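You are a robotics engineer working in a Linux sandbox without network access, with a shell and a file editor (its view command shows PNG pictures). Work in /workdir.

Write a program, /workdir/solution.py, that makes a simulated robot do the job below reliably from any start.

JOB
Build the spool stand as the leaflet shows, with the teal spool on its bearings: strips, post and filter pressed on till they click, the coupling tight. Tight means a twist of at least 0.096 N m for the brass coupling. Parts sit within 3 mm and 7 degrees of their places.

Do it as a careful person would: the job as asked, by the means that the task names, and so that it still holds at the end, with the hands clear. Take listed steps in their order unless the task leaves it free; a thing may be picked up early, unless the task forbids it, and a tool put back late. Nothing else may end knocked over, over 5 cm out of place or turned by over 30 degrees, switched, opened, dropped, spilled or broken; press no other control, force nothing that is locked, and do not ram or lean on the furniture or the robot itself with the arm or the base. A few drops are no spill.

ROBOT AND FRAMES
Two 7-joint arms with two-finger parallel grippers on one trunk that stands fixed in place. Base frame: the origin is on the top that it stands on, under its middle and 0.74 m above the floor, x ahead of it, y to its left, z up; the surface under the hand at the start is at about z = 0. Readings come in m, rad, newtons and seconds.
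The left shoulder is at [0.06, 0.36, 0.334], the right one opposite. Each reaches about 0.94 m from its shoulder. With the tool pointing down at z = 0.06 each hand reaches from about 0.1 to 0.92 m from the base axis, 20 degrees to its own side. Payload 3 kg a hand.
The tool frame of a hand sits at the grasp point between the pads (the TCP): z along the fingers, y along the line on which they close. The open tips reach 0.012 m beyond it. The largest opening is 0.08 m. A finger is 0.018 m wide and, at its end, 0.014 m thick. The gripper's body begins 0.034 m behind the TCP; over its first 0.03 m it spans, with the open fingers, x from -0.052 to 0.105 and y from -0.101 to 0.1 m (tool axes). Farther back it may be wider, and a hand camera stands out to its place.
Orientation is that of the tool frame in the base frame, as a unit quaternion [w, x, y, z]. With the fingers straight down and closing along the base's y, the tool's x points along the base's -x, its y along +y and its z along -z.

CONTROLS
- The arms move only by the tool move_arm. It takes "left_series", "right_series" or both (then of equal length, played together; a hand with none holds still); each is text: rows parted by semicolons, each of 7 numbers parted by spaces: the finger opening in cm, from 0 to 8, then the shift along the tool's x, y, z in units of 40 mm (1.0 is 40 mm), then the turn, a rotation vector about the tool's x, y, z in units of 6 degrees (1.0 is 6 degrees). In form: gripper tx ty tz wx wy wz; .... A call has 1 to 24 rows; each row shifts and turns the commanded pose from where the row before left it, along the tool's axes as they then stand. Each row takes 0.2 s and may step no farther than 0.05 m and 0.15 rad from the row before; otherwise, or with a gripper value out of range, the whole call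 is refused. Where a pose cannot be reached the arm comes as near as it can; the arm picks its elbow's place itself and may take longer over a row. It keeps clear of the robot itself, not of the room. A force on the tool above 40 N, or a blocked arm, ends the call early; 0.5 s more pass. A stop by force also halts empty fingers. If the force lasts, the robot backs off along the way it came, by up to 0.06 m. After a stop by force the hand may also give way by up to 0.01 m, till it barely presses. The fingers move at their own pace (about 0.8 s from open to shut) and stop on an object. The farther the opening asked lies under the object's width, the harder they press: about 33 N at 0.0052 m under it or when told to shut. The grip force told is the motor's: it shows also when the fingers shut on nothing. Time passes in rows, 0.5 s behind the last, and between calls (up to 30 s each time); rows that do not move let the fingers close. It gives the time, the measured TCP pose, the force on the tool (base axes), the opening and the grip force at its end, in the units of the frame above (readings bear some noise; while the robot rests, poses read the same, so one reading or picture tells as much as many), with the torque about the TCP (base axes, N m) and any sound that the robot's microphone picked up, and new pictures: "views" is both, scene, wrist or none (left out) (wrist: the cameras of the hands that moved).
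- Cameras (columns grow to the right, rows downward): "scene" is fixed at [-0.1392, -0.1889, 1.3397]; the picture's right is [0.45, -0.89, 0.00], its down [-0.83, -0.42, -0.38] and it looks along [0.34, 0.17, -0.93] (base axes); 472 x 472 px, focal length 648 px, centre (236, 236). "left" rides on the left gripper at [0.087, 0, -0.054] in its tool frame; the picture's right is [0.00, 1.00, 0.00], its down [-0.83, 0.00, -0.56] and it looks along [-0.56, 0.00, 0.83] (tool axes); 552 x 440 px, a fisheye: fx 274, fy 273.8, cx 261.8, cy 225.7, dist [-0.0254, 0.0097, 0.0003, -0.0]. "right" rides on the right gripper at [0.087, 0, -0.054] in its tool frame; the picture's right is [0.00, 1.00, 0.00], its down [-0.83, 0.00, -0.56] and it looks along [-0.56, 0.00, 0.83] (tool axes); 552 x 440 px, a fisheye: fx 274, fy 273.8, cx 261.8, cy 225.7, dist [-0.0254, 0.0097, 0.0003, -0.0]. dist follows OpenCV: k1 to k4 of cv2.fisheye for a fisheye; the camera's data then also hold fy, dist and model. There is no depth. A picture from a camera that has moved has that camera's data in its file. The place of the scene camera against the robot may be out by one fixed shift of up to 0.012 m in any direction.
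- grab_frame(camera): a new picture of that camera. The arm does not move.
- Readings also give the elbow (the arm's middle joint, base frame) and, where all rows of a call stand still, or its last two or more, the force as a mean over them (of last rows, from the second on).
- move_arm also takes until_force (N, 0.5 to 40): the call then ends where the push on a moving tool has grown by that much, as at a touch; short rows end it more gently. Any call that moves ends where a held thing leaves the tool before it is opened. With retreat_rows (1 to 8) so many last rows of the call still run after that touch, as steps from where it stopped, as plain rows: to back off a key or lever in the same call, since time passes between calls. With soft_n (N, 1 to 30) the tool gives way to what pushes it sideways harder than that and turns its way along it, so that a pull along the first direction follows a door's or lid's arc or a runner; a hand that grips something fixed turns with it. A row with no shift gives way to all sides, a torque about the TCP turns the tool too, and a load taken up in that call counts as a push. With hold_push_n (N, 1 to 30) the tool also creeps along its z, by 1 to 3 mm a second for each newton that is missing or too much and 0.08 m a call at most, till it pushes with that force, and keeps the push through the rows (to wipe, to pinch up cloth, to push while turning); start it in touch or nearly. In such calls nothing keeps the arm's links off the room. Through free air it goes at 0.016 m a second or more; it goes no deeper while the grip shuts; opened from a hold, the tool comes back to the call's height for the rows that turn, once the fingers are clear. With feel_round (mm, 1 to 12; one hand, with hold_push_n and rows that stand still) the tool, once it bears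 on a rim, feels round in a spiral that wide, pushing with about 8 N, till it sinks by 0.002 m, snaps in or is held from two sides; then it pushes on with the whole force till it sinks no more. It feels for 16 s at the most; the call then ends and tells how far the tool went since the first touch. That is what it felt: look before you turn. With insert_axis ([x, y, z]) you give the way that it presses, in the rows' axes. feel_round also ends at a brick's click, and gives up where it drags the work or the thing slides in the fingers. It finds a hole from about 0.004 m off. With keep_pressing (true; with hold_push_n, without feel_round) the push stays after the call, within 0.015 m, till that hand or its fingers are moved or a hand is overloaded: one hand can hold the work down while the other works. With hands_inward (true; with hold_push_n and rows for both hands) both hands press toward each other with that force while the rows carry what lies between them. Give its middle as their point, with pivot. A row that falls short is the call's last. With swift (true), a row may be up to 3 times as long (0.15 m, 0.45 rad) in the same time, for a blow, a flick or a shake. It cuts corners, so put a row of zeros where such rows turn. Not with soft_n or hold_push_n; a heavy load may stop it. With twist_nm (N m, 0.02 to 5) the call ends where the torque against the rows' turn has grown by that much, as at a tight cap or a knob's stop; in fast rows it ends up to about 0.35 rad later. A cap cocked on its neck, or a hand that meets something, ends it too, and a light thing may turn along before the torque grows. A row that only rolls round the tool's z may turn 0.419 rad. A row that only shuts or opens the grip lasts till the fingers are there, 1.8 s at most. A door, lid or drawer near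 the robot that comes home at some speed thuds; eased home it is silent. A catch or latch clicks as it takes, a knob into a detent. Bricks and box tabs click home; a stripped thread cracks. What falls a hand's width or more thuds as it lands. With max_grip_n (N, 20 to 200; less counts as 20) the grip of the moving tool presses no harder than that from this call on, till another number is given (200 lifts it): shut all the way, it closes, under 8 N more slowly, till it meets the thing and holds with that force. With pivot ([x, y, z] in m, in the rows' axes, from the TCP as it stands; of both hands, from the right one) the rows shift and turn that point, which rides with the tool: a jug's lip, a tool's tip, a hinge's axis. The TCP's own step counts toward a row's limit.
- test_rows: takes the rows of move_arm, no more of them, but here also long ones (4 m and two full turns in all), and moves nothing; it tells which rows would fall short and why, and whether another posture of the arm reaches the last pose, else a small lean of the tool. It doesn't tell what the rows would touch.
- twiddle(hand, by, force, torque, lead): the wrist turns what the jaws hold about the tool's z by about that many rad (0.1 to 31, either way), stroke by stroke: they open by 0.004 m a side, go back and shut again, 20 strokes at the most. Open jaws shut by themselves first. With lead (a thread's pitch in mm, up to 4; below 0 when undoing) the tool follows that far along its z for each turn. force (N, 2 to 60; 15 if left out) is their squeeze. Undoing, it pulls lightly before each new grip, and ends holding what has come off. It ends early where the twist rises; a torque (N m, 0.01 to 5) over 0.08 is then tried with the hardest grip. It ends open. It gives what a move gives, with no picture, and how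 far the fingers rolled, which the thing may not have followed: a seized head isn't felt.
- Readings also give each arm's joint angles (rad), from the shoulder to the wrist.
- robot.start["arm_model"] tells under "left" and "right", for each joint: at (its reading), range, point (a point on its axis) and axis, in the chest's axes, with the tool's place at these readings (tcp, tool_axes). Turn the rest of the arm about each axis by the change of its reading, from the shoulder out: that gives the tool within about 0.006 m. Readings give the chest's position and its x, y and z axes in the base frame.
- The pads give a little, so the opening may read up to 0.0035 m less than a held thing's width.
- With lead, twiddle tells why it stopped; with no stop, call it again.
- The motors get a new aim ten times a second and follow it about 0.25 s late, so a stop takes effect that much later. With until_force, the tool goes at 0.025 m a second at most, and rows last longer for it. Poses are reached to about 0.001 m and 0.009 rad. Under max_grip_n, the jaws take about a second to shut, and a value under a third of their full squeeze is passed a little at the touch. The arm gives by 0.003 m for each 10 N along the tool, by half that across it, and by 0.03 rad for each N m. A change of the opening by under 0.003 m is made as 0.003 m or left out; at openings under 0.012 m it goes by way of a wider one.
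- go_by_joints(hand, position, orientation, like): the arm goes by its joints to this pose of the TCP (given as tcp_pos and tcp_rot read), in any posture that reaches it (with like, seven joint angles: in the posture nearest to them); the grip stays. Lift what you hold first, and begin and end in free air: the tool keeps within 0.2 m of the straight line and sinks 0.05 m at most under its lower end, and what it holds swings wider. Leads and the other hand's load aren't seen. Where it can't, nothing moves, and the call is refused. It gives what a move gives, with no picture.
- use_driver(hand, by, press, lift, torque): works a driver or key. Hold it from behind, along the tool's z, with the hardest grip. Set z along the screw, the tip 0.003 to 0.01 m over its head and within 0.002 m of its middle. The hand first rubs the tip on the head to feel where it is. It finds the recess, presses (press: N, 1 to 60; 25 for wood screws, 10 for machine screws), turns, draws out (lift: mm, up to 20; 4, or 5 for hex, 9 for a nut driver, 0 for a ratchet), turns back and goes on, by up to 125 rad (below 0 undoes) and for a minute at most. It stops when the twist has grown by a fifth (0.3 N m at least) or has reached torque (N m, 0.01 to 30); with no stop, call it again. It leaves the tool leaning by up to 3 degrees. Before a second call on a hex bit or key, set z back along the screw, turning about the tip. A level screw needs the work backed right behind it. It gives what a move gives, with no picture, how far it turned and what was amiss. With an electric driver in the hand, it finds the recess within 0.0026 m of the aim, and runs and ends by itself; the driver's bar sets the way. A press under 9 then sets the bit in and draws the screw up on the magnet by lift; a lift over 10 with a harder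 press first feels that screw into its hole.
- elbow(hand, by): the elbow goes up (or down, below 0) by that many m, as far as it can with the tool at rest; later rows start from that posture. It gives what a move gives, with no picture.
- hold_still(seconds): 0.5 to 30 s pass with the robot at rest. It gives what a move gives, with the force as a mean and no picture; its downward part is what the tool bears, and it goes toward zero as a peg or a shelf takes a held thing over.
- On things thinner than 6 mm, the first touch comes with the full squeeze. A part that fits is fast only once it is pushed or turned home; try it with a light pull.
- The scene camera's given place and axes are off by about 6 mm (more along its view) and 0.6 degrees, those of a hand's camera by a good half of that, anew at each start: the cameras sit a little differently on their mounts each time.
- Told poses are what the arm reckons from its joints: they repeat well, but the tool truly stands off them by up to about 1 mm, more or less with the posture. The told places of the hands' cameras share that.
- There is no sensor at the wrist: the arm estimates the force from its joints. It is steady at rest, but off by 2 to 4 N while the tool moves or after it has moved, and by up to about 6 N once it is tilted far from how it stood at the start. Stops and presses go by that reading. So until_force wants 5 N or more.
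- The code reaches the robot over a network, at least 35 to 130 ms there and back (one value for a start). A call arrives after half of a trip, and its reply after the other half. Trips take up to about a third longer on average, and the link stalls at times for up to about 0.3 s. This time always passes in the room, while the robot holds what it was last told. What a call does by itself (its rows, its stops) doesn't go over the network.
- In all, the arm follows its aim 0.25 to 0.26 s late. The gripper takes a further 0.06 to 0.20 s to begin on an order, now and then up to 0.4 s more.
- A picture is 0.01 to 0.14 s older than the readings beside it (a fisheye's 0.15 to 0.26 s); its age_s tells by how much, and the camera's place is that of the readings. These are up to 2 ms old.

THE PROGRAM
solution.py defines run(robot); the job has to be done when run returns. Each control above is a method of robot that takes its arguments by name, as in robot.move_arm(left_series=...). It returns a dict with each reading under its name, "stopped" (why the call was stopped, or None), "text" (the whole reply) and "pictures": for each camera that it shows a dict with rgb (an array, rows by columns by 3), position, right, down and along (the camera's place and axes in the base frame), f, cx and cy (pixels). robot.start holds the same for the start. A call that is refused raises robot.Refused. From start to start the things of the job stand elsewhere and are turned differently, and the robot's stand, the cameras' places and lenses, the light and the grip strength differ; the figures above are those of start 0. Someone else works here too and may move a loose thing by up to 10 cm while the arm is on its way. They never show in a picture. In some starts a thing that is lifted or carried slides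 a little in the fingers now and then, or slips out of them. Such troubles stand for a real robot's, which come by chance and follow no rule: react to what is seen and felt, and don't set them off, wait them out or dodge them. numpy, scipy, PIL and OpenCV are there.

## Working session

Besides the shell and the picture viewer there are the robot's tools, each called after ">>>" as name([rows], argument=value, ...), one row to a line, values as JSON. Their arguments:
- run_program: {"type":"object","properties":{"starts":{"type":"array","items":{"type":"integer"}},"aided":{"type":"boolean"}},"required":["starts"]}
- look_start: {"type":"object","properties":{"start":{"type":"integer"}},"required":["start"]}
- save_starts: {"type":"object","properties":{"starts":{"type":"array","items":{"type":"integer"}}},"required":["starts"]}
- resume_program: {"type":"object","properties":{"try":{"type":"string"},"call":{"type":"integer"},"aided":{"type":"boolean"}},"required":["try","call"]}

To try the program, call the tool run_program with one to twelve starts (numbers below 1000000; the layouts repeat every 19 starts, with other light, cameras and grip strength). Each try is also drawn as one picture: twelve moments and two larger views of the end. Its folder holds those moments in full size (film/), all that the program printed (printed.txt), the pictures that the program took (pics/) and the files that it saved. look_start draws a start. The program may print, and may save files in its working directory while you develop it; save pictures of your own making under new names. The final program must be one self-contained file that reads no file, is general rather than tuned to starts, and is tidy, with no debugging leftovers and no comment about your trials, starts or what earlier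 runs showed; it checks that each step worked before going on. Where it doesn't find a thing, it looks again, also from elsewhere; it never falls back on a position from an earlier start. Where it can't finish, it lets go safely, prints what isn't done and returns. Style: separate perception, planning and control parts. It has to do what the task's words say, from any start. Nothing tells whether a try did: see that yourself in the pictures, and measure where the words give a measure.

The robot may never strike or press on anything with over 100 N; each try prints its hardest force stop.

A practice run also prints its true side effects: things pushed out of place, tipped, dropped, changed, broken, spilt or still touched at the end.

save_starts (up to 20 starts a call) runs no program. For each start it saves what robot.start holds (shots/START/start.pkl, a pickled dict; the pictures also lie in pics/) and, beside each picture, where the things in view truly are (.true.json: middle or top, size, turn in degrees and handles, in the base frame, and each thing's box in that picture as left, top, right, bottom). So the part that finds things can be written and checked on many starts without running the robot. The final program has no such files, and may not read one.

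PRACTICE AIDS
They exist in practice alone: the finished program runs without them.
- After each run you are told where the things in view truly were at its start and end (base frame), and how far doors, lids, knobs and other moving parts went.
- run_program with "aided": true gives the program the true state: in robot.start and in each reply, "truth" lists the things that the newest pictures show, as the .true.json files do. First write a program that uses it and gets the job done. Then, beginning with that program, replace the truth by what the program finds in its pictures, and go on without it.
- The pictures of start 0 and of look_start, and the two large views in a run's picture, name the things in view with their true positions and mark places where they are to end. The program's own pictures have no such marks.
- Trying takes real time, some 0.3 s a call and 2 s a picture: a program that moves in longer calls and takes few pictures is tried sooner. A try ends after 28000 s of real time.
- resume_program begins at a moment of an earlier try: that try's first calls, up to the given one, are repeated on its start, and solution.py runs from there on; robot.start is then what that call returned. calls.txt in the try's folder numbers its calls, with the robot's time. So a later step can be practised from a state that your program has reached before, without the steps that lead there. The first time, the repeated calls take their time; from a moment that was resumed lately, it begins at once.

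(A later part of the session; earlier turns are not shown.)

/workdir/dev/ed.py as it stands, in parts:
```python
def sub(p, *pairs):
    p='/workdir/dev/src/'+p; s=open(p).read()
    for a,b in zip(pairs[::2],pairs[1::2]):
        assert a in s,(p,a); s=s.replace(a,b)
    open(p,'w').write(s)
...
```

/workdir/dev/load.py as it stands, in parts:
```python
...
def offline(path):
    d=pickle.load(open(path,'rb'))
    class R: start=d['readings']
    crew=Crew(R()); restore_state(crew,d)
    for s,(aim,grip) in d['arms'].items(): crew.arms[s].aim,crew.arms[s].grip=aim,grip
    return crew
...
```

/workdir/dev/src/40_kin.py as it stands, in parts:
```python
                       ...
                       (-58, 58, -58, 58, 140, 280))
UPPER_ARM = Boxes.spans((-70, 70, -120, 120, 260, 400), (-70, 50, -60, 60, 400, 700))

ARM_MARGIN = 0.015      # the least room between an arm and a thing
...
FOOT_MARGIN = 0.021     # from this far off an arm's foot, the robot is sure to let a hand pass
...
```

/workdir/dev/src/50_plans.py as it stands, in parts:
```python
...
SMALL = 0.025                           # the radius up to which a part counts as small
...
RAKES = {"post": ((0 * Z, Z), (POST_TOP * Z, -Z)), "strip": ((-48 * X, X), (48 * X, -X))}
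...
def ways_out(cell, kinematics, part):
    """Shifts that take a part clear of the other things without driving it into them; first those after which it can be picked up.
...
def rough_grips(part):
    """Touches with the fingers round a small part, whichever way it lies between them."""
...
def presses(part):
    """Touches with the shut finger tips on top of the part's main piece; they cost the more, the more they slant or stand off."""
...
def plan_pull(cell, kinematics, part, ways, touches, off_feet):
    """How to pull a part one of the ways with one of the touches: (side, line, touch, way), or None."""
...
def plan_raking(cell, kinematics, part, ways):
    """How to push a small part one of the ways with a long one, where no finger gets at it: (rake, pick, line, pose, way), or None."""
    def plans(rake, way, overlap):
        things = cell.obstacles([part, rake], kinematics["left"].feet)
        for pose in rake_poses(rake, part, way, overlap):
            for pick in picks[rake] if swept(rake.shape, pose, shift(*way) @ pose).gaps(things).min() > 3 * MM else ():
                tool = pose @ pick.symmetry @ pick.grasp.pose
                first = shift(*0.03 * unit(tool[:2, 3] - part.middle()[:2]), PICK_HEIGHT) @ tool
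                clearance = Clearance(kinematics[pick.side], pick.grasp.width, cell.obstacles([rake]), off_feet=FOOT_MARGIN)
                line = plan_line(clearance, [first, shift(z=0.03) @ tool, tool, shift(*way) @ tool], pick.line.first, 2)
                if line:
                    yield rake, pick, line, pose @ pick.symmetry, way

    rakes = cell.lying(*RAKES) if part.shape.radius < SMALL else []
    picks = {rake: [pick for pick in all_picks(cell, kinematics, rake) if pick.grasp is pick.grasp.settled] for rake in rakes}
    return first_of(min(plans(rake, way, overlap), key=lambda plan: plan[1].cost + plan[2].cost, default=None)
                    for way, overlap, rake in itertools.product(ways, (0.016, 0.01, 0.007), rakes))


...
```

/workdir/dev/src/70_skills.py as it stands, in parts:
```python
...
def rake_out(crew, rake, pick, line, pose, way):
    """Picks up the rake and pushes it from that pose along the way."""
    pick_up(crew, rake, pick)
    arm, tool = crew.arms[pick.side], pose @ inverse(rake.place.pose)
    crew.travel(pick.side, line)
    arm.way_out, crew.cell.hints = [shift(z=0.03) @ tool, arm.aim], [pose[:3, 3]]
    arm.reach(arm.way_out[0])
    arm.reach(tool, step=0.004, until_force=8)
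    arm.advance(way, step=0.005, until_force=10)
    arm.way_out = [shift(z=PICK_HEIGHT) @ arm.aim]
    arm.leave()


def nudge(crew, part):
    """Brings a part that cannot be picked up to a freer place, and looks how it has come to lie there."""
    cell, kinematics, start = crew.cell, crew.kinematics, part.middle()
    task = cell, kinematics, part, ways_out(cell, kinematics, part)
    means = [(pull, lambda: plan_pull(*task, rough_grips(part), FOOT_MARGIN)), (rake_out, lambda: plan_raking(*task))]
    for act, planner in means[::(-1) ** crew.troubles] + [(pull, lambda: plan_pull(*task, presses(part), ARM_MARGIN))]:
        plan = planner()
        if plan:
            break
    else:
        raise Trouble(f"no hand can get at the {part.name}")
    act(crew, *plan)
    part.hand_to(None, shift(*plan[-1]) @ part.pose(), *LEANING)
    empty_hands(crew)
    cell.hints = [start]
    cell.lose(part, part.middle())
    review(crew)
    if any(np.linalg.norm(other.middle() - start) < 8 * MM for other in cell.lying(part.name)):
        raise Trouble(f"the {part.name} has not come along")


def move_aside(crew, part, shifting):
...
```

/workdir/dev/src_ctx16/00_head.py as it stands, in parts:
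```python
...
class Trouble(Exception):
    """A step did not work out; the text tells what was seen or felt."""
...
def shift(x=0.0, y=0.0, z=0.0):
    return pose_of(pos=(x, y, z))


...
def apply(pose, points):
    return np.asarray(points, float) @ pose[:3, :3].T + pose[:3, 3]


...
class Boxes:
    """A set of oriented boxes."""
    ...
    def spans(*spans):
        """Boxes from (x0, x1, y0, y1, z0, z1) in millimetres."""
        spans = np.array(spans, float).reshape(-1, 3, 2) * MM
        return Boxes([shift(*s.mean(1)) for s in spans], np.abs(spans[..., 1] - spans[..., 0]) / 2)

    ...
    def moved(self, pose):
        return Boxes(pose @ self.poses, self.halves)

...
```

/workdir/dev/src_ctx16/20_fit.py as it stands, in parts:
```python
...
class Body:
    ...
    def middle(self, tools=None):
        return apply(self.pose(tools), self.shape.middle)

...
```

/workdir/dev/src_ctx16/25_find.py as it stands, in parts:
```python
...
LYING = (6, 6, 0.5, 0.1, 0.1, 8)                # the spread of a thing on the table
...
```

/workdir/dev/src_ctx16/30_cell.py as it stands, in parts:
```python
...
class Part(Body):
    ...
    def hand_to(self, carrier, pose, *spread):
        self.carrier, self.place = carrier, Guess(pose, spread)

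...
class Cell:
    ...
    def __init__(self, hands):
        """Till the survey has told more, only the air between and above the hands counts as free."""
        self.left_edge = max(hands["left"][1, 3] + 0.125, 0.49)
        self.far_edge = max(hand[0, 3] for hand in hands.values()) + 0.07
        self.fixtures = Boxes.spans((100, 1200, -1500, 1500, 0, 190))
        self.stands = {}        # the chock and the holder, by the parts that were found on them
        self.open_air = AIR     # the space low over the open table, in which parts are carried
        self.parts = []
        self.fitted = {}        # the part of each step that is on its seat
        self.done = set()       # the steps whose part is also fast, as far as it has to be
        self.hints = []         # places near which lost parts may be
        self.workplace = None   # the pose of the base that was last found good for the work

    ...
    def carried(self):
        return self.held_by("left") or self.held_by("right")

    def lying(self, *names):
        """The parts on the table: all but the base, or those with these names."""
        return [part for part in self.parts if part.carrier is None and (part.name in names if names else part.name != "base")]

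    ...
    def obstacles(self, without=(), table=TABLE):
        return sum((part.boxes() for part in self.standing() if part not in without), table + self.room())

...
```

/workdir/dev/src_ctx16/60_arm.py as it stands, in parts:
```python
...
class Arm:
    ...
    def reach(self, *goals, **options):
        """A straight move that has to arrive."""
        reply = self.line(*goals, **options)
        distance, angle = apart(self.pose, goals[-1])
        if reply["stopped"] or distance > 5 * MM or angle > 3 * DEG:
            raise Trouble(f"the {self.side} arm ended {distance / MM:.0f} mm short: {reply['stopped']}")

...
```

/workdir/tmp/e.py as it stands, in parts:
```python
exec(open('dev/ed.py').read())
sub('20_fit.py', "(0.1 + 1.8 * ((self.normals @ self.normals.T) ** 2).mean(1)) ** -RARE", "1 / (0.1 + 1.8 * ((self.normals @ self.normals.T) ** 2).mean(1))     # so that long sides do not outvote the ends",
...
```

```bash
cd /workdir; export OMP_NUM_THREADS=1 OPENBLAS_NUM_THREADS=1; cat dev/ed.py; python3 - <<'E'
exec(open('dev/ed.py').read())
sub('40_kin.py',
"UPPER_ARM = Boxes.spans(",
"FOOT_FRONT = Boxes.spans((0, 88, -55, 55, 0, 150))      # how near a held thing can come to the column's front\nUPPER_ARM = Boxes.spans(")
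sub('50_plans.py',
"""        things = cell.obstacles([part, rake], kinematics["left"].feet)
""","""        things = cell.obstacles([part, rake], feet)
""",
"""    rakes = cell.lying(*RAKES) if part.shape.radius < SMALL else []
""","""    rakes = cell.lying(*RAKES) if part.shape.radius < SMALL else []
    feet = sum((arm.foot + FOOT_FRONT.moved(shift(*arm.shoulder[:2])) for arm in kinematics.values()), Boxes())
""")
sub('30_cell.py',
"""        self.workplace = None   # the pose""","""        self.vain_nudges = 0    # how often in a row a part has been nudged in vain
        self.workplace = None   # the pose""")
sub('70_skills.py',
"""    arm.reach(arm.way_out[0])
    arm.reach(tool, step=0.004, until_force=8)
""","""    arm.reach(arm.way_out[0], tool, step=0.004, until_force=10)
""",
"""    means = [(pull, lambda: plan_pull(*task, rough_grips(part), FOOT_MARGIN)), (rake_out, lambda: plan_raking(*task))]
    for act, planner in means[::(-1) ** crew.troubles] + [(pull, lambda: plan_pull(*task, presses(part), ARM_MARGIN))]:
        plan = planner()
""","""    means = [(pull, lambda: plan_pull(*task, rough_grips(part), FOOT_MARGIN)), (rake_out, lambda: plan_raking(*task)),
             (pull, lambda: plan_pull(*task, presses(part), ARM_MARGIN))]
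    first = cell.vain_nudges % len(means)
    cell.vain_nudges += 1
    for act, planner in means[first:] + means[:first]:
        plan = planner()
""",
"""        raise Trouble(f"the {part.name} has not come along")
""","""        raise Trouble(f"the {part.name} has not come along")
    cell.vain_nudges = 0
""")
E
grep -n "vain" dev/load.py dev/harness.py; sed -n 1,60p dev/load.py
```

```text
def sub(p, *pairs):
    p='/workdir/dev/src/'+p; s=open(p).read()
    for a,b in zip(pairs[::2],pairs[1::2]):
        assert a in s,(p,a); s=s.replace(a,b)
    open(p,'w').write(s)
def cut(p,a,b,new):
    p='/workdir/dev/src/'+p; s=open(p).read(); i=s.index(a); j=s.index(b,i) if b else len(s)
    open(p,'w').write(s[:i]+new+s[j:])
import glob,pickle,json,time,sys
sys.path.insert(0,'/workdir/dev')
for _f in sorted(glob.glob('/workdir/dev/src/*.py')): exec(compile(open(_f).read(),_f,'exec'))
np.set_printoptions(precision=3,suppress=True,linewidth=170)
from vis import wr,grid,gain
def start(i): return pickle.load(open(f'/workdir/shots/{i}/start.pkl','rb'))
def truth(i):
    out=[]
    for c in ('scene','left','right'):
        for t in json.load(open(f'/workdir/shots/{i}/pics/000_{c}.true.json'))['things']:
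            if not any(o['name']==t['name'] and o['centre']==t['centre'] for o in out): out.append(t)
    return out
exec(open('/workdir/dev/dbg.py').read())
def offline(path):
    d=pickle.load(open(path,'rb'))
    class R: start=d['readings']
    crew=Crew(R()); restore_state(crew,d)
    for s,(aim,grip) in d['arms'].items(): crew.arms[s].aim,crew.arms[s].grip=aim,grip
    return crew
def run_views(run, names, spread=(0.4, 0.08)):
    """Views from a run's pics folder; the other hand is taken to be far away."""
    from PIL import Image
    S = []
    for n in names:
        j = json.load(open(f'/workdir/runs/{run}/pics/{n}.json')); j['rgb'] = np.array(Image.open(f'/workdir/runs/{run}/pics/{n}.png').convert('RGB'))
        side = n.split('_')[1]; cam = pose_of(np.stack([j['right'], j['down'], j['along']], 1), j['position'])
        S.append(dict(pic=j, side=side, tools={side: cam @ inverse(LENS), OTHER[side]: shift(-1, 0, 2)}, openings={s: 0.08 for s in SIDES}))
    return mkviews(S, None, spread)[0]
```

```bash
cd /workdir; export OMP_NUM_THREADS=1 OPENBLAS_NUM_THREADS=1; python3 - <<'E'
exec(open('dev/ed.py').read())
sub('70_skills.py',
"""    arm.way_out, crew.cell.hints = [shift(z=0.03) @ tool, arm.aim], [pose[:3, 3]]
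    arm.reach(arm.way_out[0], tool, step=0.004, until_force=10)
""","""    crew.cell.hints = [pose[:3, 3]]
    for goal in (shift(z=0.03) @ tool, tool):
        arm.way_out = [arm.aim, *arm.way_out]
        arm.reach(goal, step=0.004, until_force=10)
""")
E
cat > /tmp/tn6.py <<'E'
exec(open('dev/load.py').read())
for ck in sys.argv[1:]:
    crew=offline(f'runs/{ck}.pkl'); cell=crew.cell; k=crew.kinematics
    c=cell.carried()
    if c: c.hand_to(None,c.origin[1],*LYING)
    part=cell.lying('coupling')[0]
    ways=ways_out(cell,k,part)
    t=time.time(); p=plan_raking(cell,k,part,ways)
    if p:
        post,pick,line,pose,way=p; T=pose@pick.grasp.pose
        print(ck,part.middle(),'rake',post.name,pick.side,pick.grasp.tilt,round(pick.cost,1),round(line.cost,1),'foot at',pose[:3,3],'min x',apply(pose,post.shape.corners)[:,0].min().round(3),'way',way,f'{time.time()-t:.1f}s')
    else: print(ck,'   no rake',f'{time.time()-t:.1f}s')
E
python3 /tmp/tn6.py 080_start28/ck_0103 081_start28/ck_0221 081_start28/ck_0259 081_start28/ck_0365 081_start28/ck_0442 081_start28/ck_0618 080_start74/ck_0105
```

```text
080_start28/ck_0103 [0.173 0.366 0.009] rake post left 40 0.8 0.7 foot at [0.231 0.393 0.013] min x 0.154 way [-0.   -0.08  0.  ] 3.4s
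081_start28/ck_0221 [0.173 0.291 0.009] rake post right -20 2.6 1.3 foot at [0.158 0.317 0.013] min x 0.158 way [-0.   -0.08  0.  ] 3.5s
081_start28/ck_0259 [0.173 0.29  0.009] rake post right -20 2.5 1.3 foot at [0.158 0.315 0.013] min x 0.158 way [-0.   -0.08  0.  ] 3.4s
081_start28/ck_0365 [0.173 0.29  0.009] rake post right -20 2.5 1.3 foot at [0.158 0.315 0.013] min x 0.158 way [-0.   -0.08  0.  ] 3.6s
081_start28/ck_0442 [0.173 0.29  0.009] rake post right -20 2.6 1.3 foot at [0.158 0.316 0.013] min x 0.158 way [-0.   -0.08  0.  ] 3.9s
081_start28/ck_0618 [0.173 0.292 0.009] rake post right -20 2.6 1.3 foot at [0.158 0.317 0.013] min x 0.158 way [-0.   -0.08  0.  ] 3.4s
080_start74/ck_0105    no rake 2.2s
```

```bash
cd /workdir; export OMP_NUM_THREADS=1 OPENBLAS_NUM_THREADS=1; sed -i 's/FOOT_FRONT = Boxes.spans((0, 88,/FOOT_FRONT = Boxes.spans((0, 87,/' dev/src/40_kin.py; python3 /tmp/tn6.py 080_start28/ck_0103 081_start28/ck_0221 081_start28/ck_0442; python3 dev/build.py dev/harness.py
```

```text
080_start28/ck_0103 [0.173 0.366 0.009] rake post left 40 0.8 0.7 foot at [0.228 0.393 0.013] min x 0.151 way [-0.   -0.08  0.  ] 3.6s
081_start28/ck_0221 [0.173 0.291 0.009] rake post right -20 2.6 1.3 foot at [0.158 0.317 0.013] min x 0.158 way [-0.   -0.08  0.  ] 3.9s
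081_start28/ck_0442 [0.173 0.29  0.009] rake post right -20 2.6 1.3 foot at [0.158 0.316 0.013] min x 0.158 way [-0.   -0.08  0.  ] 4.0s
```

>>> run_program(starts=[28,47,66,17], aided=true)

```text
start 28: the program ran to its end; ended at 1822 s after 1329 calls; force stops 0; side effects: none; picture: runs/082_start28/film.png
truly, at the start (base frame, m): white stand base middle [0.181, 0.113, 0.007], turned -46.0 degrees; blue side frame middle [0.47, 0.411, 0.012], turned -97.0 degrees; blue side frame middle [0.388, 0.027, 0.012], turned 112.0 degrees; ball bearing middle [0.211, -0.115, 0.015], turned -91.0 degrees; ball bearing middle [0.253, -0.116, 0.015], turned -91.0 degrees; ball bearing middle [0.295, -0.117, 0.015], turned -91.0 degrees; ball bearing middle [0.337, -0.117, 0.015], turned -91.0 degrees; teal filament spool middle [0.346, -0.195, 0.084], turned 9.0 degrees; yellow cover strip middle [0.362, 0.18, 0.005], turned -109.0 degrees; yellow cover strip middle [0.437, 0.242, 0.005], turned -88.0 degrees; blue guide post middle [0.279, 0.317, 0.01], turned -92.0 degrees; pink dust filter middle [0.294, 0.252, 0.011], turned -22.0 degrees; leaflet middle [0.573, 0.075, 0.133], turned -91.0 degrees; grey spool chock middle [0.346, -0.195, 0.011], turned -81.0 degrees; grey bearing holder middle [0.274, -0.116, 0.008], turned -91.0 degrees; blue radio module middle [0.375, -0.345, 0.007], turned -90.0 degrees
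truly, at the end (base frame, m): white stand base middle [0.303, 0.124, 0.007], turned -61.0 degrees; blue side frame middle [0.292, 0.089, 0.027], turned 29.0 degrees; blue side frame middle [0.268, 0.133, 0.027], turned -151.0 degrees; ball bearing middle [0.255, 0.064, 0.037], turned -150.0 degrees; ball bearing middle [0.333, 0.108, 0.037], turned 28.0 degrees; teal filament spool middle [0.28, 0.112, 0.116], turned 29.0 degrees; yellow cover strip middle [0.298, 0.079, 0.037], turned 29.0 degrees; yellow cover strip middle [0.262, 0.143, 0.037], turned -151.0 degrees; blue guide post middle [0.369, 0.161, 0.042], turned -60.0 degrees; brass coupling middle [0.369, 0.161, 0.083], turned 150.0 degrees; pink dust filter middle [0.369, 0.161, 0.101], turned -69.0 degrees; leaflet middle [0.573, 0.075, 0.133], turned -91.0 degrees; grey spool chock middle [0.346, -0.195, 0.011], turned -81.0 degrees; blue radio module middle [0.375, -0.345, 0.007], turned -90.0 degrees; grey bearing holder middle [0.274, -0.116, 0.008], turned -91.0 degrees; green motor driver middle [0.315, -0.345, 0.011], turned -90.0 degrees
done 12 calls 1329

start 47: the program ran to its end; ended at 2136 s after 1578 calls; force stops 0; side effects: none; picture: runs/082_start47/film.png
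truly, at the start (base frame, m): white stand base middle [0.181, 0.113, 0.007], turned -46.0 degrees; blue side frame middle [0.47, 0.411, 0.012], turned -97.0 degrees; blue side frame middle [0.388, 0.027, 0.012], turned 112.0 degrees; ball bearing middle [0.211, -0.115, 0.015], turned -91.0 degrees; ball bearing middle [0.253, -0.116, 0.015], turned -91.0 degrees; ball bearing middle [0.295, -0.117, 0.015], turned -91.0 degrees; ball bearing middle [0.337, -0.118, 0.015], turned -91.0 degrees; teal filament spool middle [0.346, -0.196, 0.084], turned 9.0 degrees; yellow cover strip middle [0.362, 0.18, 0.005], turned -109.0 degrees; yellow cover strip middle [0.437, 0.242, 0.005], turned -88.0 degrees; blue guide post middle [0.279, 0.317, 0.01], turned -92.0 degrees; brass coupling middle [0.173, 0.366, 0.009], turned 52.0 degrees; pink dust filter middle [0.294, 0.252, 0.011], turned -22.0 degrees; leaflet middle [0.573, 0.075, 0.133], turned -91.0 degrees; grey spool chock middle [0.346, -0.196, 0.011], turned -81.0 degrees; blue radio module middle [0.375, -0.345, 0.007], turned -90.0 degrees
truly, at the end (base frame, m): white stand base middle [0.302, 0.124, 0.007], turned -63.0 degrees; blue side frame middle [0.291, 0.089, 0.027], turned 27.0 degrees; blue side frame middle [0.268, 0.134, 0.027], turned -153.0 degrees; ball bearing middle [0.253, 0.066, 0.037], turned -152.0 degrees; ball bearing middle [0.333, 0.107, 0.037], turned 27.0 degrees; teal filament spool middle [0.279, 0.113, 0.116], turned 28.0 degrees; yellow cover strip middle [0.296, 0.079, 0.037], turned 27.0 degrees; yellow cover strip middle [0.262, 0.144, 0.037], turned -153.0 degrees; blue guide post middle [0.37, 0.159, 0.042], turned 119.0 degrees; brass coupling middle [0.37, 0.159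, 0.083], turned 148.0 degrees; pink dust filter middle [0.37, 0.159, 0.101], turned 18.0 degrees; leaflet middle [0.573, 0.075, 0.133], turned -91.0 degrees; grey spool chock middle [0.346, -0.196, 0.011], turned -81.0 degrees; blue radio module middle [0.375, -0.345, 0.007], turned -90.0 degrees; grey bearing holder middle [0.274, -0.116, 0.008], turned -91.0 degrees; green motor driver middle [0.315, -0.345, 0.011], turned -90.0 degrees
Trouble: the frame is not where it should be.
Trouble: the right hand is shut and empty.
Trouble: the right hand is shut and empty.
done 12 calls 1578

start 66: the program ran to its end; ended at 1857 s after 1300 calls; force stops 0; side effects: none; picture: runs/082_start66/film.png
truly, at the start (base frame, m): white stand base middle [0.181, 0.113, 0.007], turned -46.0 degrees; blue side frame middle [0.47, 0.411, 0.012], turned -97.0 degrees; blue side frame middle [0.388, 0.027, 0.012], turned 112.0 degrees; ball bearing middle [0.211, -0.115, 0.015], turned -91.0 degrees; ball bearing middle [0.253, -0.116, 0.015], turned -91.0 degrees; ball bearing middle [0.295, -0.117, 0.015], turned -91.0 degrees; ball bearing middle [0.337, -0.117, 0.015], turned -91.0 degrees; teal filament spool middle [0.346, -0.195, 0.084], turned 9.0 degrees; yellow cover strip middle [0.362, 0.18, 0.005], turned -109.0 degrees; yellow cover strip middle [0.437, 0.242, 0.005], turned -88.0 degrees; blue guide post middle [0.279, 0.317, 0.01], turned -92.0 degrees; brass coupling middle [0.173, 0.366, 0.009], turned 52.0 degrees; pink dust filter middle [0.294, 0.252, 0.011], turned -22.0 degrees; leaflet middle [0.573, 0.075, 0.133], turned -91.0 degrees; grey spool chock middle [0.346, -0.195, 0.011], turned -81.0 degrees
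truly, at the end (base frame, m): white stand base middle [0.307, 0.122, 0.007], turned -60.0 degrees; blue side frame middle [0.297, 0.088, 0.027], turned 30.0 degrees; blue side frame middle [0.272, 0.132, 0.027], turned -150.0 degrees; ball bearing middle [0.338, 0.107, 0.037], turned -152.0 degrees; ball bearing middle [0.259, 0.063, 0.037], turned 29.0 degrees; teal filament spool middle [0.285, 0.109, 0.116], turned 30.0 degrees; yellow cover strip middle [0.303, 0.078, 0.037], turned 30.0 degrees; yellow cover strip middle [0.266, 0.142, 0.037], turned -150.0 degrees; blue guide post middle [0.373, 0.16, 0.042], turned 120.0 degrees; brass coupling middle [0.373, 0.16, 0.083], turned 150.0 degrees; pink dust filter middle [0.373, 0.16, 0.101], turned -38.0 degrees; leaflet middle [0.573, 0.075, 0.133], turned -91.0 degrees; grey spool chock middle [0.346, -0.195, 0.011], turned -81.0 degrees; blue radio module middle [0.375, -0.345, 0.007], turned -90.0 degrees; grey bearing holder middle [0.274, -0.116, 0.008], turned -91.0 degrees; green motor driver middle [0.315, -0.345, 0.011], turned -90.0 degrees
done 12 calls 1300

start 17: the program ran to its end; ended at 2144 s after 1485 calls; force stops 0; side effects: none; picture: runs/082_start17/film.png
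truly, at the start (base frame, m): white stand base middle [0.336, 0.353, 0.007], turned 102.0 degrees; blue side frame middle [0.217, 0.5, 0.012], turned 6.0 degrees; blue side frame middle [0.352, 0.504, 0.012], turned -86.0 degrees; ball bearing middle [0.227, 0.215, 0.015], turned -92.0 degrees; ball bearing middle [0.269, 0.214, 0.015], turned -92.0 degrees; ball bearing middle [0.311, 0.213, 0.015], turned -92.0 degrees; ball bearing middle [0.353, 0.211, 0.015], turned -92.0 degrees; teal filament spool middle [0.386, 0.109, 0.084], turned -15.0 degrees; yellow cover strip middle [0.421, 0.514, 0.005], turned -94.0 degrees; yellow cover strip middle [0.477, 0.52, 0.005], turned -85.0 degrees; blue guide post middle [0.529, 0.686, 0.01], turned -166.0 degrees; brass coupling middle [0.176, 0.301, 0.009], turned -136.0 degrees; pink dust filter middle [0.17, 0.702, 0.011], turned -75.0 degrees; leaflet middle [0.626, 0.409, 0.133], turned -89.0 degrees; blue radio module middle [0.425, 0.005, 0.007], turned -90.0 degrees; leaflet middle [0.634, -0.22, 0.133], turned -90.0 degrees
truly, at the end (base frame, m): white stand base middle [0.361, 0.348, 0.007], turned 120.0 degrees; blue side frame middle [0.397, 0.339, 0.027], turned 30.0 degrees; blue side frame middle [0.371, 0.383, 0.027], turned -150.0 degrees; ball bearing middle [0.408, 0.409, 0.037], turned 178.0 degrees; ball bearing middle [0.359, 0.314, 0.037], turned 30.0 degrees; teal filament spool middle [0.384, 0.361, 0.116], turned -149.0 degrees; yellow cover strip middle [0.365, 0.393, 0.037], turned -150.0 degrees; yellow cover strip middle [0.402, 0.33, 0.037], turned 30.0 degrees; blue guide post middle [0.296, 0.31, 0.042], turned 120.0 degrees; brass coupling middle [0.296, 0.31, 0.083], turned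 -90.0 degrees; pink dust filter middle [0.296, 0.31, 0.101], turned -90.0 degrees; leaflet middle [0.626, 0.409, 0.133], turned -89.0 degrees
Trouble: the coupling has not come along.
Trouble: there is no way to the bearing's place.
done 12 calls 1484
```

```bash
cd /workdir; for s in 28 47 66 17; do echo "== $s"; grep "nudge\|rake_out\|TROUBLE\|LOSE\|pull" runs/082_start$s/log.txt | grep -v "look_at\|back_off" | cut -c1-150 | head -24; done; rm -rf dev/src_ctx18; cp -r dev/src dev/src_ctx18
```

```text
== 28
[92] >> nudge coupling
[92] >> rake_out post left tilt40 c0.8   
[126] LOSE coupling [0.173 0.286 0.009]
[158] >> nudge coupling
[158] >> rake_out post right tilt-28 c0.3   
[197] LOSE coupling [0.172 0.171 0.009]
== 47
[96] >> nudge coupling
[96] >> rake_out post left tilt40 c0.8   
[129] LOSE coupling [0.173 0.286 0.009]
[161] >> nudge coupling
[161] >> rake_out strip left tilt35 c0.7   
[197] LOSE coupling [0.125 0.181 0.009]
[250] TROUBLE the frame is not where it should be @ sight:2341<come_down:2452<pick_up:2463
[267] LOSE frame [0.473 0.41  0.012]
[725] TROUBLE the right hand is shut and empty @ check_grip:2174<swing:2247<go:2319<hand_over:2586
[725] LOSE bearing [ 0.363 -0.028  0.227]
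[760] LOSE spool [ 0.346 -0.202  0.084]
[815] TROUBLE the right hand is shut and empty @ check_grip:2174<swing:2247<go:2319<hand_over:2586
[815] LOSE bearing [ 0.343 -0.021  0.184]
== 66
[95] >> nudge coupling
[95] >> rake_out post left tilt40 c0.8   
[129] LOSE coupling [0.173 0.286 0.009]
[161] >> nudge coupling
[161] >> rake_out post right tilt-28 c0.3   
[200] LOSE coupling [0.172 0.171 0.009]
== 17
[102] >> nudge coupling
[118] LOSE coupling [0.175 0.221 0.009]
[167] TROUBLE the coupling has not come along @ nudge:2567
[406] TROUBLE there is no way to the bearing's place @ make_room:2660<take:2670<fetch:2694<do_step:3023
[881] >> nudge strip
[900] LOSE strip [0.432 0.54  0.005]
[928] >> nudge strip
[939] LOSE strip [0.415 0.534 0.005]
```

```bash
cd /workdir; cat dev/build.py; cat dev/unused.py; cat dev/src/00_head.py dev/src/10_hand.py
```

```text
import sys,glob
src=''.join(open(f).read() for f in sorted(glob.glob('/workdir/dev/src/*.py')))
for f in sys.argv[1:]: src+='\n'+open(f).read()
open('/workdir/solution.py','w').write(src.rstrip()+'\n')
import ast,re,collections
src=open('/workdir/solution.py').read(); t=ast.parse(src)
words=collections.Counter(re.findall(r'[A-Za-z_]\w*', re.sub(r'""".*?"""|#.*','',src)))
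defs=set()
for n in ast.walk(t):
    if isinstance(n,(ast.FunctionDef,ast.ClassDef)): defs.add(n.name)
    if isinstance(n,ast.Name) and isinstance(n.ctx,ast.Store): defs.add(n.id)
    if isinstance(n,ast.Attribute) and isinstance(n.ctx,ast.Store): defs.add(n.attr)
print('once',[d for d in defs if words[d]<2 and not d.startswith('__')])
loads={n.attr for n in ast.walk(t) if isinstance(n,ast.Attribute) and isinstance(n.ctx,ast.Load)}
print('attr never read',{n.attr for n in ast.walk(t) if isinstance(n,ast.Attribute) and isinstance(n.ctx,ast.Store)}-loads)
for f in ast.walk(t):
    if isinstance(f,ast.FunctionDef):
        used={n.id for n in ast.walk(f) if isinstance(n,ast.Name) and isinstance(n.ctx,ast.Load)}
        st={n.id for n in ast.walk(f) if isinstance(n,ast.Name) and isinstance(n.ctx,ast.Store)}|{a.arg for a in f.args.args}
        u=st-used-{'_','self'}
        if u: print(f.name,u)
import builtins
allst={n.id for n in ast.walk(t) if isinstance(n,ast.Name) and isinstance(n.ctx,ast.Store)}|defs|{a.arg for f in ast.walk(t) if isinstance(f,ast.arguments) for a in f.args+f.kwonlyargs+[x for x in (f.vararg,f.kwarg) if x]}|set(dir(builtins))
print('undefined',{n.id for n in ast.walk(t) if isinstance(n,ast.Name) and isinstance(n.ctx,ast.Load)}-allst)
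print('long',[(i+1,len(l)) for i,l in enumerate(src.split('\n')) if len(l)>140], len(src))
"""Builds the spool stand of the leaflet with two arms.

The file has four parts: geometry and the shapes of the kit, perception, planning, and control.
Lengths are in metres, angles in radians, and poses are 4 x 4 matrices in the base frame.
"""
import contextlib
import copy
import functools
import itertools
import re

import cv2
import numpy as np
from scipy import ndimage
from scipy.spatial import ConvexHull
from scipy.spatial.transform import Rotation

MM = 0.001
DEG = np.pi / 180
SIDES = ("left", "right")
OTHER = {"left": "right", "right": "left"}


class Trouble(Exception):
    """A step did not work out; the text tells what was seen or felt."""


def first_of(attempts):
    """The first result that is not None."""
    return next(filter(None, attempts), None)


# ======================================================================================
# Geometry
# ======================================================================================

def pose_of(rot=np.eye(3), pos=(0, 0, 0)):
    pose = np.eye(4)
    pose[:3, :3], pose[:3, 3] = rot, pos
    return pose


def shift(x=0.0, y=0.0, z=0.0):
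    return pose_of(pos=(x, y, z))


def turn(x=0.0, y=0.0, z=0.0):
    """The rotation with this rotation vector."""
    return pose_of(cv2.Rodrigues(np.array([x, y, z], float))[0])


def from_axes(y, z, pos=(0, 0, 0)):
    """The pose with this z axis whose y axis is as near to the given one as can be."""
    z = unit(z)
    x = unit(np.cross(y, z))
    return pose_of(np.stack([x, np.cross(z, x), z], 1), pos)


def inverse(pose):
    return pose_of(pose[:3, :3].T, -pose[:3, :3].T @ pose[:3, 3])


def apply(pose, points):
    return np.asarray(points, float) @ pose[:3, :3].T + pose[:3, 3]


def unit(vectors):
    vectors = np.asarray(vectors, float)
    return vectors / (np.linalg.norm(vectors, axis=-1, keepdims=True) + 1e-12)


def rotvec(rot):
    return Rotation.from_matrix(rot[:3, :3]).as_rotvec()


def yaw_of(pose):
    return np.arctan2(pose[1, 0], pose[0, 0])


def apart(a, b):
    """Distance and angle between two poses."""
    return np.linalg.norm(a[:3, 3] - b[:3, 3]), np.linalg.norm(rotvec(a[:3, :3].T @ b[:3, :3]))


def blend(a, b, share):
    """The pose that share of the way from a to b."""
    rot = a @ turn(*share * rotvec(a[:3, :3].T @ b[:3, :3]))
    return pose_of(rot[:3, :3], a[:3, 3] + share * (b[:3, 3] - a[:3, 3]))


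def between(a, b, step, angle_step):
    """Poses on the straight way from a (left out) to b, no farther apart than the steps."""
    distance, angle = apart(a, b)
    count = max(1, int(np.ceil(max(distance / step, angle / angle_step))))
    return [blend(a, b, (k + 1) / count) for k in range(count)]


class Boxes:
    """A set of oriented boxes."""

    def __init__(self, poses=(), halves=()):
        self.poses = np.array(poses, float).reshape(-1, 4, 4)
        self.halves = np.array(halves, float).reshape(-1, 3)

    @staticmethod
    def spans(*spans):
        """Boxes from (x0, x1, y0, y1, z0, z1) in millimetres."""
        spans = np.array(spans, float).reshape(-1, 3, 2) * MM
        return Boxes([shift(*s.mean(1)) for s in spans], np.abs(spans[..., 1] - spans[..., 0]) / 2)

    def __add__(self, other):
        return Boxes(np.concatenate([self.poses, other.poses]), np.concatenate([self.halves, other.halves]))

    def __len__(self):
        return len(self.halves)

    def moved(self, pose):
        return Boxes(pose @ self.poses, self.halves)

    def grown(self, margin):
        return Boxes(self.poses, self.halves + margin)

    def distances(self, points):
        """Signed distance of each point to each box."""
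        rots = self.poses[:, :3, :3]
        local = points @ rots.transpose(1, 0, 2).reshape(3, -1)
        local = local.reshape(*points.shape[:-1], -1, 3) - np.einsum("bi,bij->bj", self.poses[:, :3, 3], rots)
        over = np.abs(local) - self.halves
        x, y, z = over[..., 0], over[..., 1], over[..., 2]
        outside = np.sqrt(np.maximum(x, 0) ** 2 + np.maximum(y, 0) ** 2 + np.maximum(z, 0) ** 2)
        return outside + np.minimum(np.maximum(np.maximum(x, y), z), 0)

    def gaps(self, other):
        """The gap between each of these boxes and each of the others."""
        a, b = np.indices((len(self), len(other))).reshape(2, -1)
        return box_gaps(self.poses[a], self.halves[a], other.poses[b], other.halves[b]).reshape(len(self), len(other))

    def near(self, points, distance):
        """Those of the boxes that may come within this distance of the box round the points."""
        points = points.reshape(-1, 3)
        low, high = points.min(0) - distance, points.max(0) + distance
        extents = np.einsum("bij,bj->bi", np.abs(self.poses[:, :3, :3]), self.halves)
        keep = ((self.poses[:, :3, 3] + extents > low) & (self.poses[:, :3, 3] - extents < high)).all(1)
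        return Boxes(self.poses[keep], self.halves[keep])

    def hide(self, eye, points):
        """Which of the points lie behind a box as seen from the eye."""
        rots = self.poses[:, :3, :3]
        origin = np.einsum("bi,bij->bj", eye - self.poses[:, :3, 3], rots)
        rays = np.einsum("ni,bij->nbj", points - eye, rots) + 1e-12
        one, two = (-self.halves - origin) / rays, (self.halves - origin) / rays
        enter, leave = np.minimum(one, two).max(-1), np.maximum(one, two).min(-1)
        return ((enter < leave) & (enter > 0) & (enter < 1)).any(-1)


def box_gaps(poses_a, halves_a, poses_b, halves_b):
    """For pairs of boxes, the widest gap along a separating axis (below zero: they overlap)."""
    rot_a = poses_a[:, :3, :3]
    c = rot_a.transpose(0, 2, 1) @ poses_b[:, :3, :3]
    t = np.einsum("ni,nij->nj", poses_b[:, :3, 3] - poses_a[:, :3, 3], rot_a)
    m = np.abs(c)
    face_a = np.abs(t) - halves_a - np.einsum("nij,nj->ni", m, halves_b)
    face_b = np.abs(np.einsum("ni,nij->nj", t, c)) - halves_b - np.einsum("nij,ni->nj", m, halves_a)
    i, k = [1, 2, 0], [2, 0, 1]
    edge = (np.abs(t[:, k, None] * c[:, i] - t[:, i, None] * c[:, k])
            - halves_a[:, i, None] * m[:, k] - halves_a[:, k, None] * m[:, i]
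            - halves_b[:, None, i] * m[:, :, k] - halves_b[:, None, k] * m[:, :, i])
    length = np.sqrt(np.maximum(1 - c * c, 1e-9))
    edge = np.where(length > 0.05, edge / length, -np.inf)
    return np.maximum(np.maximum(face_a.max(1), face_b.max(1)), edge.max((1, 2)))


# ======================================================================================
# Shapes of the hand and of the kit
# ======================================================================================

TIP = 0.012             # how far the fingers reach beyond the TCP
LENS = from_axes((-0.8262, 0, -0.5634), (-0.5634, 0, 0.8262), (0.087, 0, -0.054))   # camera in the tool frame
DOWN = turn(y=np.pi)    # fingers down, camera towards the robot

GRIPPER = Boxes.spans((-20, 20, -102, 102, -60, -34), (-23, 23, -102, 102, -100, -60), (-31, 31, -55, 55, -104, -55))
CAMERA = Boxes.spans((-22, 22, -10, 24, -26, 1)).moved(LENS) + Boxes.spans((25, 85, -12, 12, -125, -85))
PALM = GRIPPER + CAMERA + Boxes.spans((-52.5, 0, -18, 18, -100, -46))


def finger_boxes(opening):
    half = opening / 2 / MM
    return Boxes.spans(*[span for s in (1, -1) for span in (
        (-9, 9, s * half, s * (half + 14.5), -9, 12), (-10.5, 10.5, s * half, s * (half + 26), -34, -9))])


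WRIST = Boxes.spans((-48, 48, -48, 48, -260, -100))


def finger_shadows(opening):
    """What the fingers hide, with a little to spare."""
    return finger_boxes(opening).grown(0.5 * MM)
```

```bash
cd /workdir; python3 dev/build.py; python3 dev/unused.py; grep -n "print(\|open(\|truth\|pickle" solution.py; grep -n -i "start\b\|trial\|layout\|earlier" solution.py | grep '#\|"""' ; cat dev/src/75_fitting.py
```

```text
once []
attr never read set()
undefined {'ndimage', 'functools', 'itertools', 'cv2', 'copy', 'trouble', 'Rotation', 'contextlib', 'refusal', 'ConvexHull', 'np', 're'}
long [(2474, 145)] 159297
3070:            print(f"Trouble: {trouble}.")
3090:        print(f"Giving up: {trouble}. Not done:", ", ".join(step[0] for step in STEPS if step not in crew.cell.done))
1374:    """Postures between which straight joint moves lead from start to goal, without the start; None if none are found.
2322:        """Brings an arm to the start of a line."""
2750:        """Takes the hand to the start of its way to the seat, and the other hand to where it is to help or to watch."""
2775:        """Takes the other hand on to the start of its way to the frame that it is to pinch."""
# ======================================================================================
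# Control: fitting the parts
# ======================================================================================

THREAD_PITCH = 1.25 * MM
THREAD_LENGTH = 4.6 * MM        # how far above its seat the coupling rests before it is turned
SEATING_TORQUE, TIGHTENING_TORQUE = 0.12, 0.16      # N m; the job asks for 0.096 at least
SET_AIMS = [(0, 0), (0, 0), (0.8, 0), (-0.8, 0), (0, 0.8), (0, -0.8)]              # where a part is tried, off its seat
PIN_AIMS = [(0, 0.2), (0, 0.8), (0.7, 0.3), (-0.7, 0.3), (0, -0.5), (0, 0.2)]       # where a bearing is tried, off its pin's axis
STRIP_AIMS = [0, 0, 1.5, -1.5]  # where a strip is tried, along its frame
PRESSED_WIDTH = 27.8 * MM       # a frame with its strip pressed home is thinner than this


class Job:
    """The fitting of one part by one hand, with the other watching or helping. Offsets from the seat are in mm."""

    def __init__(self, crew, part, seat, fitting):
        self.crew, self.cell, self.part, self.seat, self.fitting = crew, crew.cell, part, seat, fitting
        self.arm, self.helper = crew.arms[fitting.side], crew.arms[OTHER[fitting.side]]
        self.cameras, self.grasp = [fitting.side], fitting.hold.pose
        self.clicks, self.first_try = crew.link.clicks, self.holds_part

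    @property
    def holds_part(self):
        return self.part.carrier in SIDES

    @property
    def clicked(self):
        return self.crew.link.clicks > self.clicks

    def tool(self, x=0.0, y=0.0, z=0.0):
        """The tool's pose with the part at that offset."""
        return self.seat.at(np.array([x, y, z]) * MM) @ self.fitting.spin @ self.grasp

    def left_to_go(self):
        """How far the part still is from its seat, along the way in, in mm."""
        return (self.arm.pose - self.tool())[:3, 3] @ self.seat.carrier.pose()[:3, 2] / MM

    def bring(self):
        """Takes the hand to the start of its way to the seat, and the other hand to where it is to help or to watch."""
        crew, planned = self.crew, self.seat.at()
        if self.fitting.helping:
            self.helper.set_grip(self.fitting.pinch[1].opening)
            route = plan_standby(crew.route(), self.fitting)
        else:
            route = plan_watch(self.cell, crew.route(), self.fitting, self.seat)
        if route or self.fitting.helping:
            crew.go(route)
            self.cameras = SIDES
        else:
            crew.travel(self.arm.side, self.fitting.line)
        self.sight(touched=True)
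        if apart(planned, self.seat.at())[0] > 12 * MM:
            raise Trouble("the base has been moved")

    def sight(self, touched=False, carried=True):
        """Corrects the places of the base, of what is fast on it and, if it has been carried, of the held part; gives the views."""
        base = self.cell.base.doubt(*LYING if touched else RESTING)
        held = [self.part] * (self.holds_part and carried)
        views = self.crew.sight(self.cameras, [base, *self.cell.landmarks(), *held], self.arm.side)
        self.grasp = inverse(self.part.place.pose) if held else self.grasp
        return views

    def bring_helper(self):
        """Takes the other hand on to the start of its way to the frame that it is to pinch."""
        self.crew.go(first_of(plan_help(self.crew.route(), self.fitting) for _ in range(3)))
        self.helper.way_out = [self.helper.aim]

    def pinch(self, frame_pose, views):
        """The other hand takes the frame at that pose gently; the views tell how the hands stand to each other."""
        _, pinch = self.fitting.pinch
        goal = self.helper.pose @ inverse(views[0].tools[self.helper.side].pose) @ frame_pose @ pinch.pose
        self.helper.way_out = [goal @ shift(z=-PINCH_RUN)]
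        self.helper.reach(goal @ shift(z=-0.03))
        self.helper.reach(goal, step=0.004, until_force=8)
        self.helper.set_grip(0, 20)

    def set_on(self, clear, short):
        """Lowers the part from a height at which it is clear; it has to come that near to its seat before it meets anything."""
        if not self.holds_part:
            self.grip_again()
        for attempt in itertools.takewhile(lambda _: self.left_to_go() > short, itertools.count()):
            if attempt == len(SET_AIMS):
                raise Trouble(f"the {self.part.name} does not go into its place")
            self.arm.way_out = [self.tool(*self.seat.way[0] / MM)]
            self.arm.reach(self.tool(z=clear + 10), step=0.012)
            self.sight(touched=attempt > 0)
            self.arm.creep(self.tool(*SET_AIMS[attempt], clear), (0, 0, -0.008))
            self.arm.line(self.tool(*SET_AIMS[attempt], -4), step=0.002, until_force=6)
        self.settle()

    def settle(self):
        """From now on the part counts as sitting on its seat, and the hand leaves it upwards."""
        self.cell.seat(self.part, self.seat, UPRIGHT if self.part.name == "strip" else self.fitting.spin)
        self.arm.way_out = [shift(z=0.055) @ self.arm.aim]

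    def seek(self, part):
        """Looks how a part sits; gives the agreement (None if it is hidden) and its offset from its seat."""
        return seek_on_seat(self.cell, [view.steadied() for view in self.sight(touched=True)], part)

    def grip_again(self):
        """Takes hold of a part that is on its seat already, or part of the way there."""
        goal = self.tool(z=max(self.seek(self.part)[1][2] / MM, 0))
        self.arm.way_out = [shift(z=0.05) @ goal]
        self.arm.reach(shift(z=0.03) @ goal)
        self.arm.reach(goal, step=0.004, until_force=8)
        grip(self.arm, self.part, self.fitting.hold)
        del self.cell.fitted[self.seat.step]
        self.part.grasp = self.fitting.hold
        self.part.hand_to(self.arm.side, inverse(self.grasp), *GRIPPED)

    def check_click(self):
        """On a second try, the part may have clicked home in the first."""
        if self.first_try and not self.clicked:
            raise Trouble(f"the {self.part.name} has not clicked")

    def release(self):
        self.arm.set_grip(self.fitting.hold.opening)
        self.arm.leave()

    def verify(self, distance=2.5, angle=5):
        """Looks whether the part sits within so many mm and degrees of its seat. On a second try, it has been felt there."""
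        score, off = self.seek(self.part)
        if score is not None and score < 0.3 and self.first_try:
            raise Trouble(f"the {self.part.name} is not to be seen on its seat")
        if score is not None and score > 0.4 and (np.linalg.norm(off[:3]) > distance * MM or np.linalg.norm(off[3:5]) > angle * DEG):
            raise Trouble(f"the {self.part.name} does not sit right")


def fit_loosely(job):
    """A frame goes into its slot, and the spool onto its bearings, by its own weight."""
    job.set_on(15, 3)
    job.release()
    job.verify()


def fit_bearing(job):
    """Slides a bearing along its pin. If it is too low, it jams and pushes the base along; a frame gives way upwards."""
    if job.holds_part:
        find_pin(job)
    else:
        job.grip_again()
    for lift in (0.6, 1.0, 0.3, 1.4):
        job.arm.line(job.tool(0, lift, -1), step=0.002)
        job.sight(touched=True, carried=False)
        if job.left_to_go() < 1.8:
            break
    job.settle()
    job.release()
    job.verify()


def find_pin(job):
    """Brings a bearing onto the end of its pin. Had it missed, it would have pushed the base along."""
    arm = job.arm
    arm.reach(job.tool(0, 30, 19), step=0.012)
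    job.sight()
    for attempt, (x, y) in enumerate(PIN_AIMS):
        arm.way_out = [job.tool(0, 0, 22), job.tool(0, 50, 22)]
        arm.reach(job.tool(z=21), step=0.008)
        job.sight(touched=attempt > 0, carried=attempt > 0)
        outward, pin = job.seat.carrier.pose()[:3, 2], job.seat.at()[:3, 3]
        arm.creep(job.tool(x, y, 15.8), -0.005 * outward)
        arm.line(job.tool(x, y, 9), step=0.001)
        job.sight(touched=True, carried=False)
        if (pin - job.seat.at()[:3, 3]) @ outward < 2.7 * MM:
            return
    arm.way_out = [job.tool(0, 0, 22), job.tool(0, 50, 22)]
    raise Trouble("the bearing does not go onto its pin")


def fit_strip(job):
    """One hand holds the strip slanted before the pins, the other presses its far end on; then the first presses its own."""
    upright = seat_of(job.cell, ("frame", job.seat.step[1]))
    if job.holds_part:
        press_far_end(job, upright)
    else:
        job.bring_helper()
        job.pinch(upright.at() @ shift(z=0.001), job.sight(touched=True))
    press_near_end(job, upright)


def press_far_end(job, upright):
    """Holds a strip before the pins while the other hand pinches its far end onto the frame, and lets go of it."""
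    arm, helper, frame = job.arm, job.helper, job.seat.carrier
    arm.reach(job.tool(0, 20, 14), step=0.012)
    job.sight()
    arm.way_out = [job.tool(0, 0, 14), job.tool(0, 55, 14)]
    arm.reach(job.tool(z=12), step=0.012)
    job.bring_helper()
    for along in STRIP_AIMS:
        views = job.sight(touched=True)
        pressed = upright.at() @ righted(inverse(upright.pose) @ frame.place.pose)
        held = pressed @ shift(along * MM, 0, (RIB_TOP + 6.5) * MM) @ job.fitting.spin @ job.grasp
        arm.creep(held, -0.004 * pressed[:3, 2])
        job.pinch(pressed @ shift(z=0.004), views)
        job.cell.base.place.pose = swung(upright, strip_end(job.fitting.hold)) @ job.cell.base.pose()
        if helper.opening < PRESSED_WIDTH + 1 * MM:
            break
        helper.set_grip(PINCH_OPENING)
        arm.advance(0.008 * pressed[:3, 2])
        helper.reach(*helper.way_out)
        job.part.doubt(*GRIPPED)
    else:
        raise Trouble("the strip does not go onto its pin")
    job.settle()
    arm.set_grip(0.013)
    arm.reach(shift(z=0.012) @ arm.aim, step=0.004)


def righted(leaning):
    """Where a frame that leans so against its seat will be once it is pressed upright."""
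    tip = apply(leaning, (0, 0, PIN_TOP * MM))
    return shift(tip[0], tip[1] + 0.016 * (rotvec(leaning)[0] - 0.3 * DEG))


def swung(upright, end):
    """How the stand turns about the pin at this end of a frame while the other pin is drawn into the strip."""
    pin = apply(upright.at(), (end * PIN_X * MM, 0, PIN_TOP * MM))
    return shift(*pin) @ turn(z=end * 3.5 * DEG) @ shift(*-pin)


def press_near_end(job, upright):
    """While the other hand pinches one end of a strip, levels its other end with the frame and presses that on."""
    arm, helper = job.arm, job.helper

    def over(height, out):
        return upright.at() @ over_strip(job.fitting.hold, height, out)

    for _ in range(3):
        job.sight()
        arm.reach(over(27, 15))
        arm.line(over(12, 15), step=0.002, until_force=6)
        arm.reach(over(22, 15), step=0.005)
        arm.set_grip(PINCH_OPENING)
        arm.reach(over(22, 17))
        arm.reach(over(-3, 17), step=0.004, until_force=8)
        arm.set_grip(0)
        if arm.opening < PRESSED_WIDTH:
            break
        arm.set_grip(PINCH_OPENING)
        arm.reach(over(27, 17), step=0.005)
        arm.set_grip(0.013)
    else:
        raise Trouble("the strip does not go onto its second pin")
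    helper.set_grip(0)
    if helper.opening > PRESSED_WIDTH:
        raise Trouble("the strip is off its first pin")
    job.check_click()
    for hand in (helper, arm):
        hand.set_grip(0.036)
    arm.way_out = [over(45, 17)]
    for hand in (helper, arm):
        hand.leave()


def fit_by_pressing(job):
    """The post goes into its socket, and the filter onto the coupling, with a click."""
    job.set_on(12, 4.5)
    for force in (30, 38):
        if not job.clicked:
            job.arm.line(job.tool(z=-14), step=0.002, until_force=force)
    job.check_click()
    job.release()
    job.verify(2.5 if job.clicked else 1.2)


def fit_coupling(job):
    """Screws the coupling onto the post's stud, flat by flat, while the other hand keeps the stand from turning."""
    arm, helper, (frame, _) = job.arm, job.helper, job.fitting.pinch
    job.bring_helper()
    job.pinch(frame.pose() @ shift(z=-1.5 * MM), job.sight())
    job.set_on(11, 6.5)
    arm.set_grip(job.fitting.hold.opening)
    job.grasp = job.fitting.hold.pose
    for stroke in range(36):
        arm.reach(job.tool(z=max(THREAD_LENGTH - stroke * STROKE / (2 * np.pi) * THREAD_PITCH, 0) / MM))
        if arm.twiddle(STROKE, SEATING_TORQUE, THREAD_PITCH):
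            break
    else:
        raise Trouble("the coupling does not come tight")
    arm.twiddle(0.3, TIGHTENING_TORQUE, THREAD_PITCH)
    arm.way_out = [shift(z=0.045) @ arm.aim]
    arm.leave()
    helper.set_grip(0.036)
    helper.leave()
    job.verify(1.8)


FITTERS = {"frame": fit_loosely, "bearing": fit_bearing, "strip": fit_strip, "post": fit_by_pressing,
           "coupling": fit_coupling, "filter": fit_by_pressing, "spool": fit_loosely}
```

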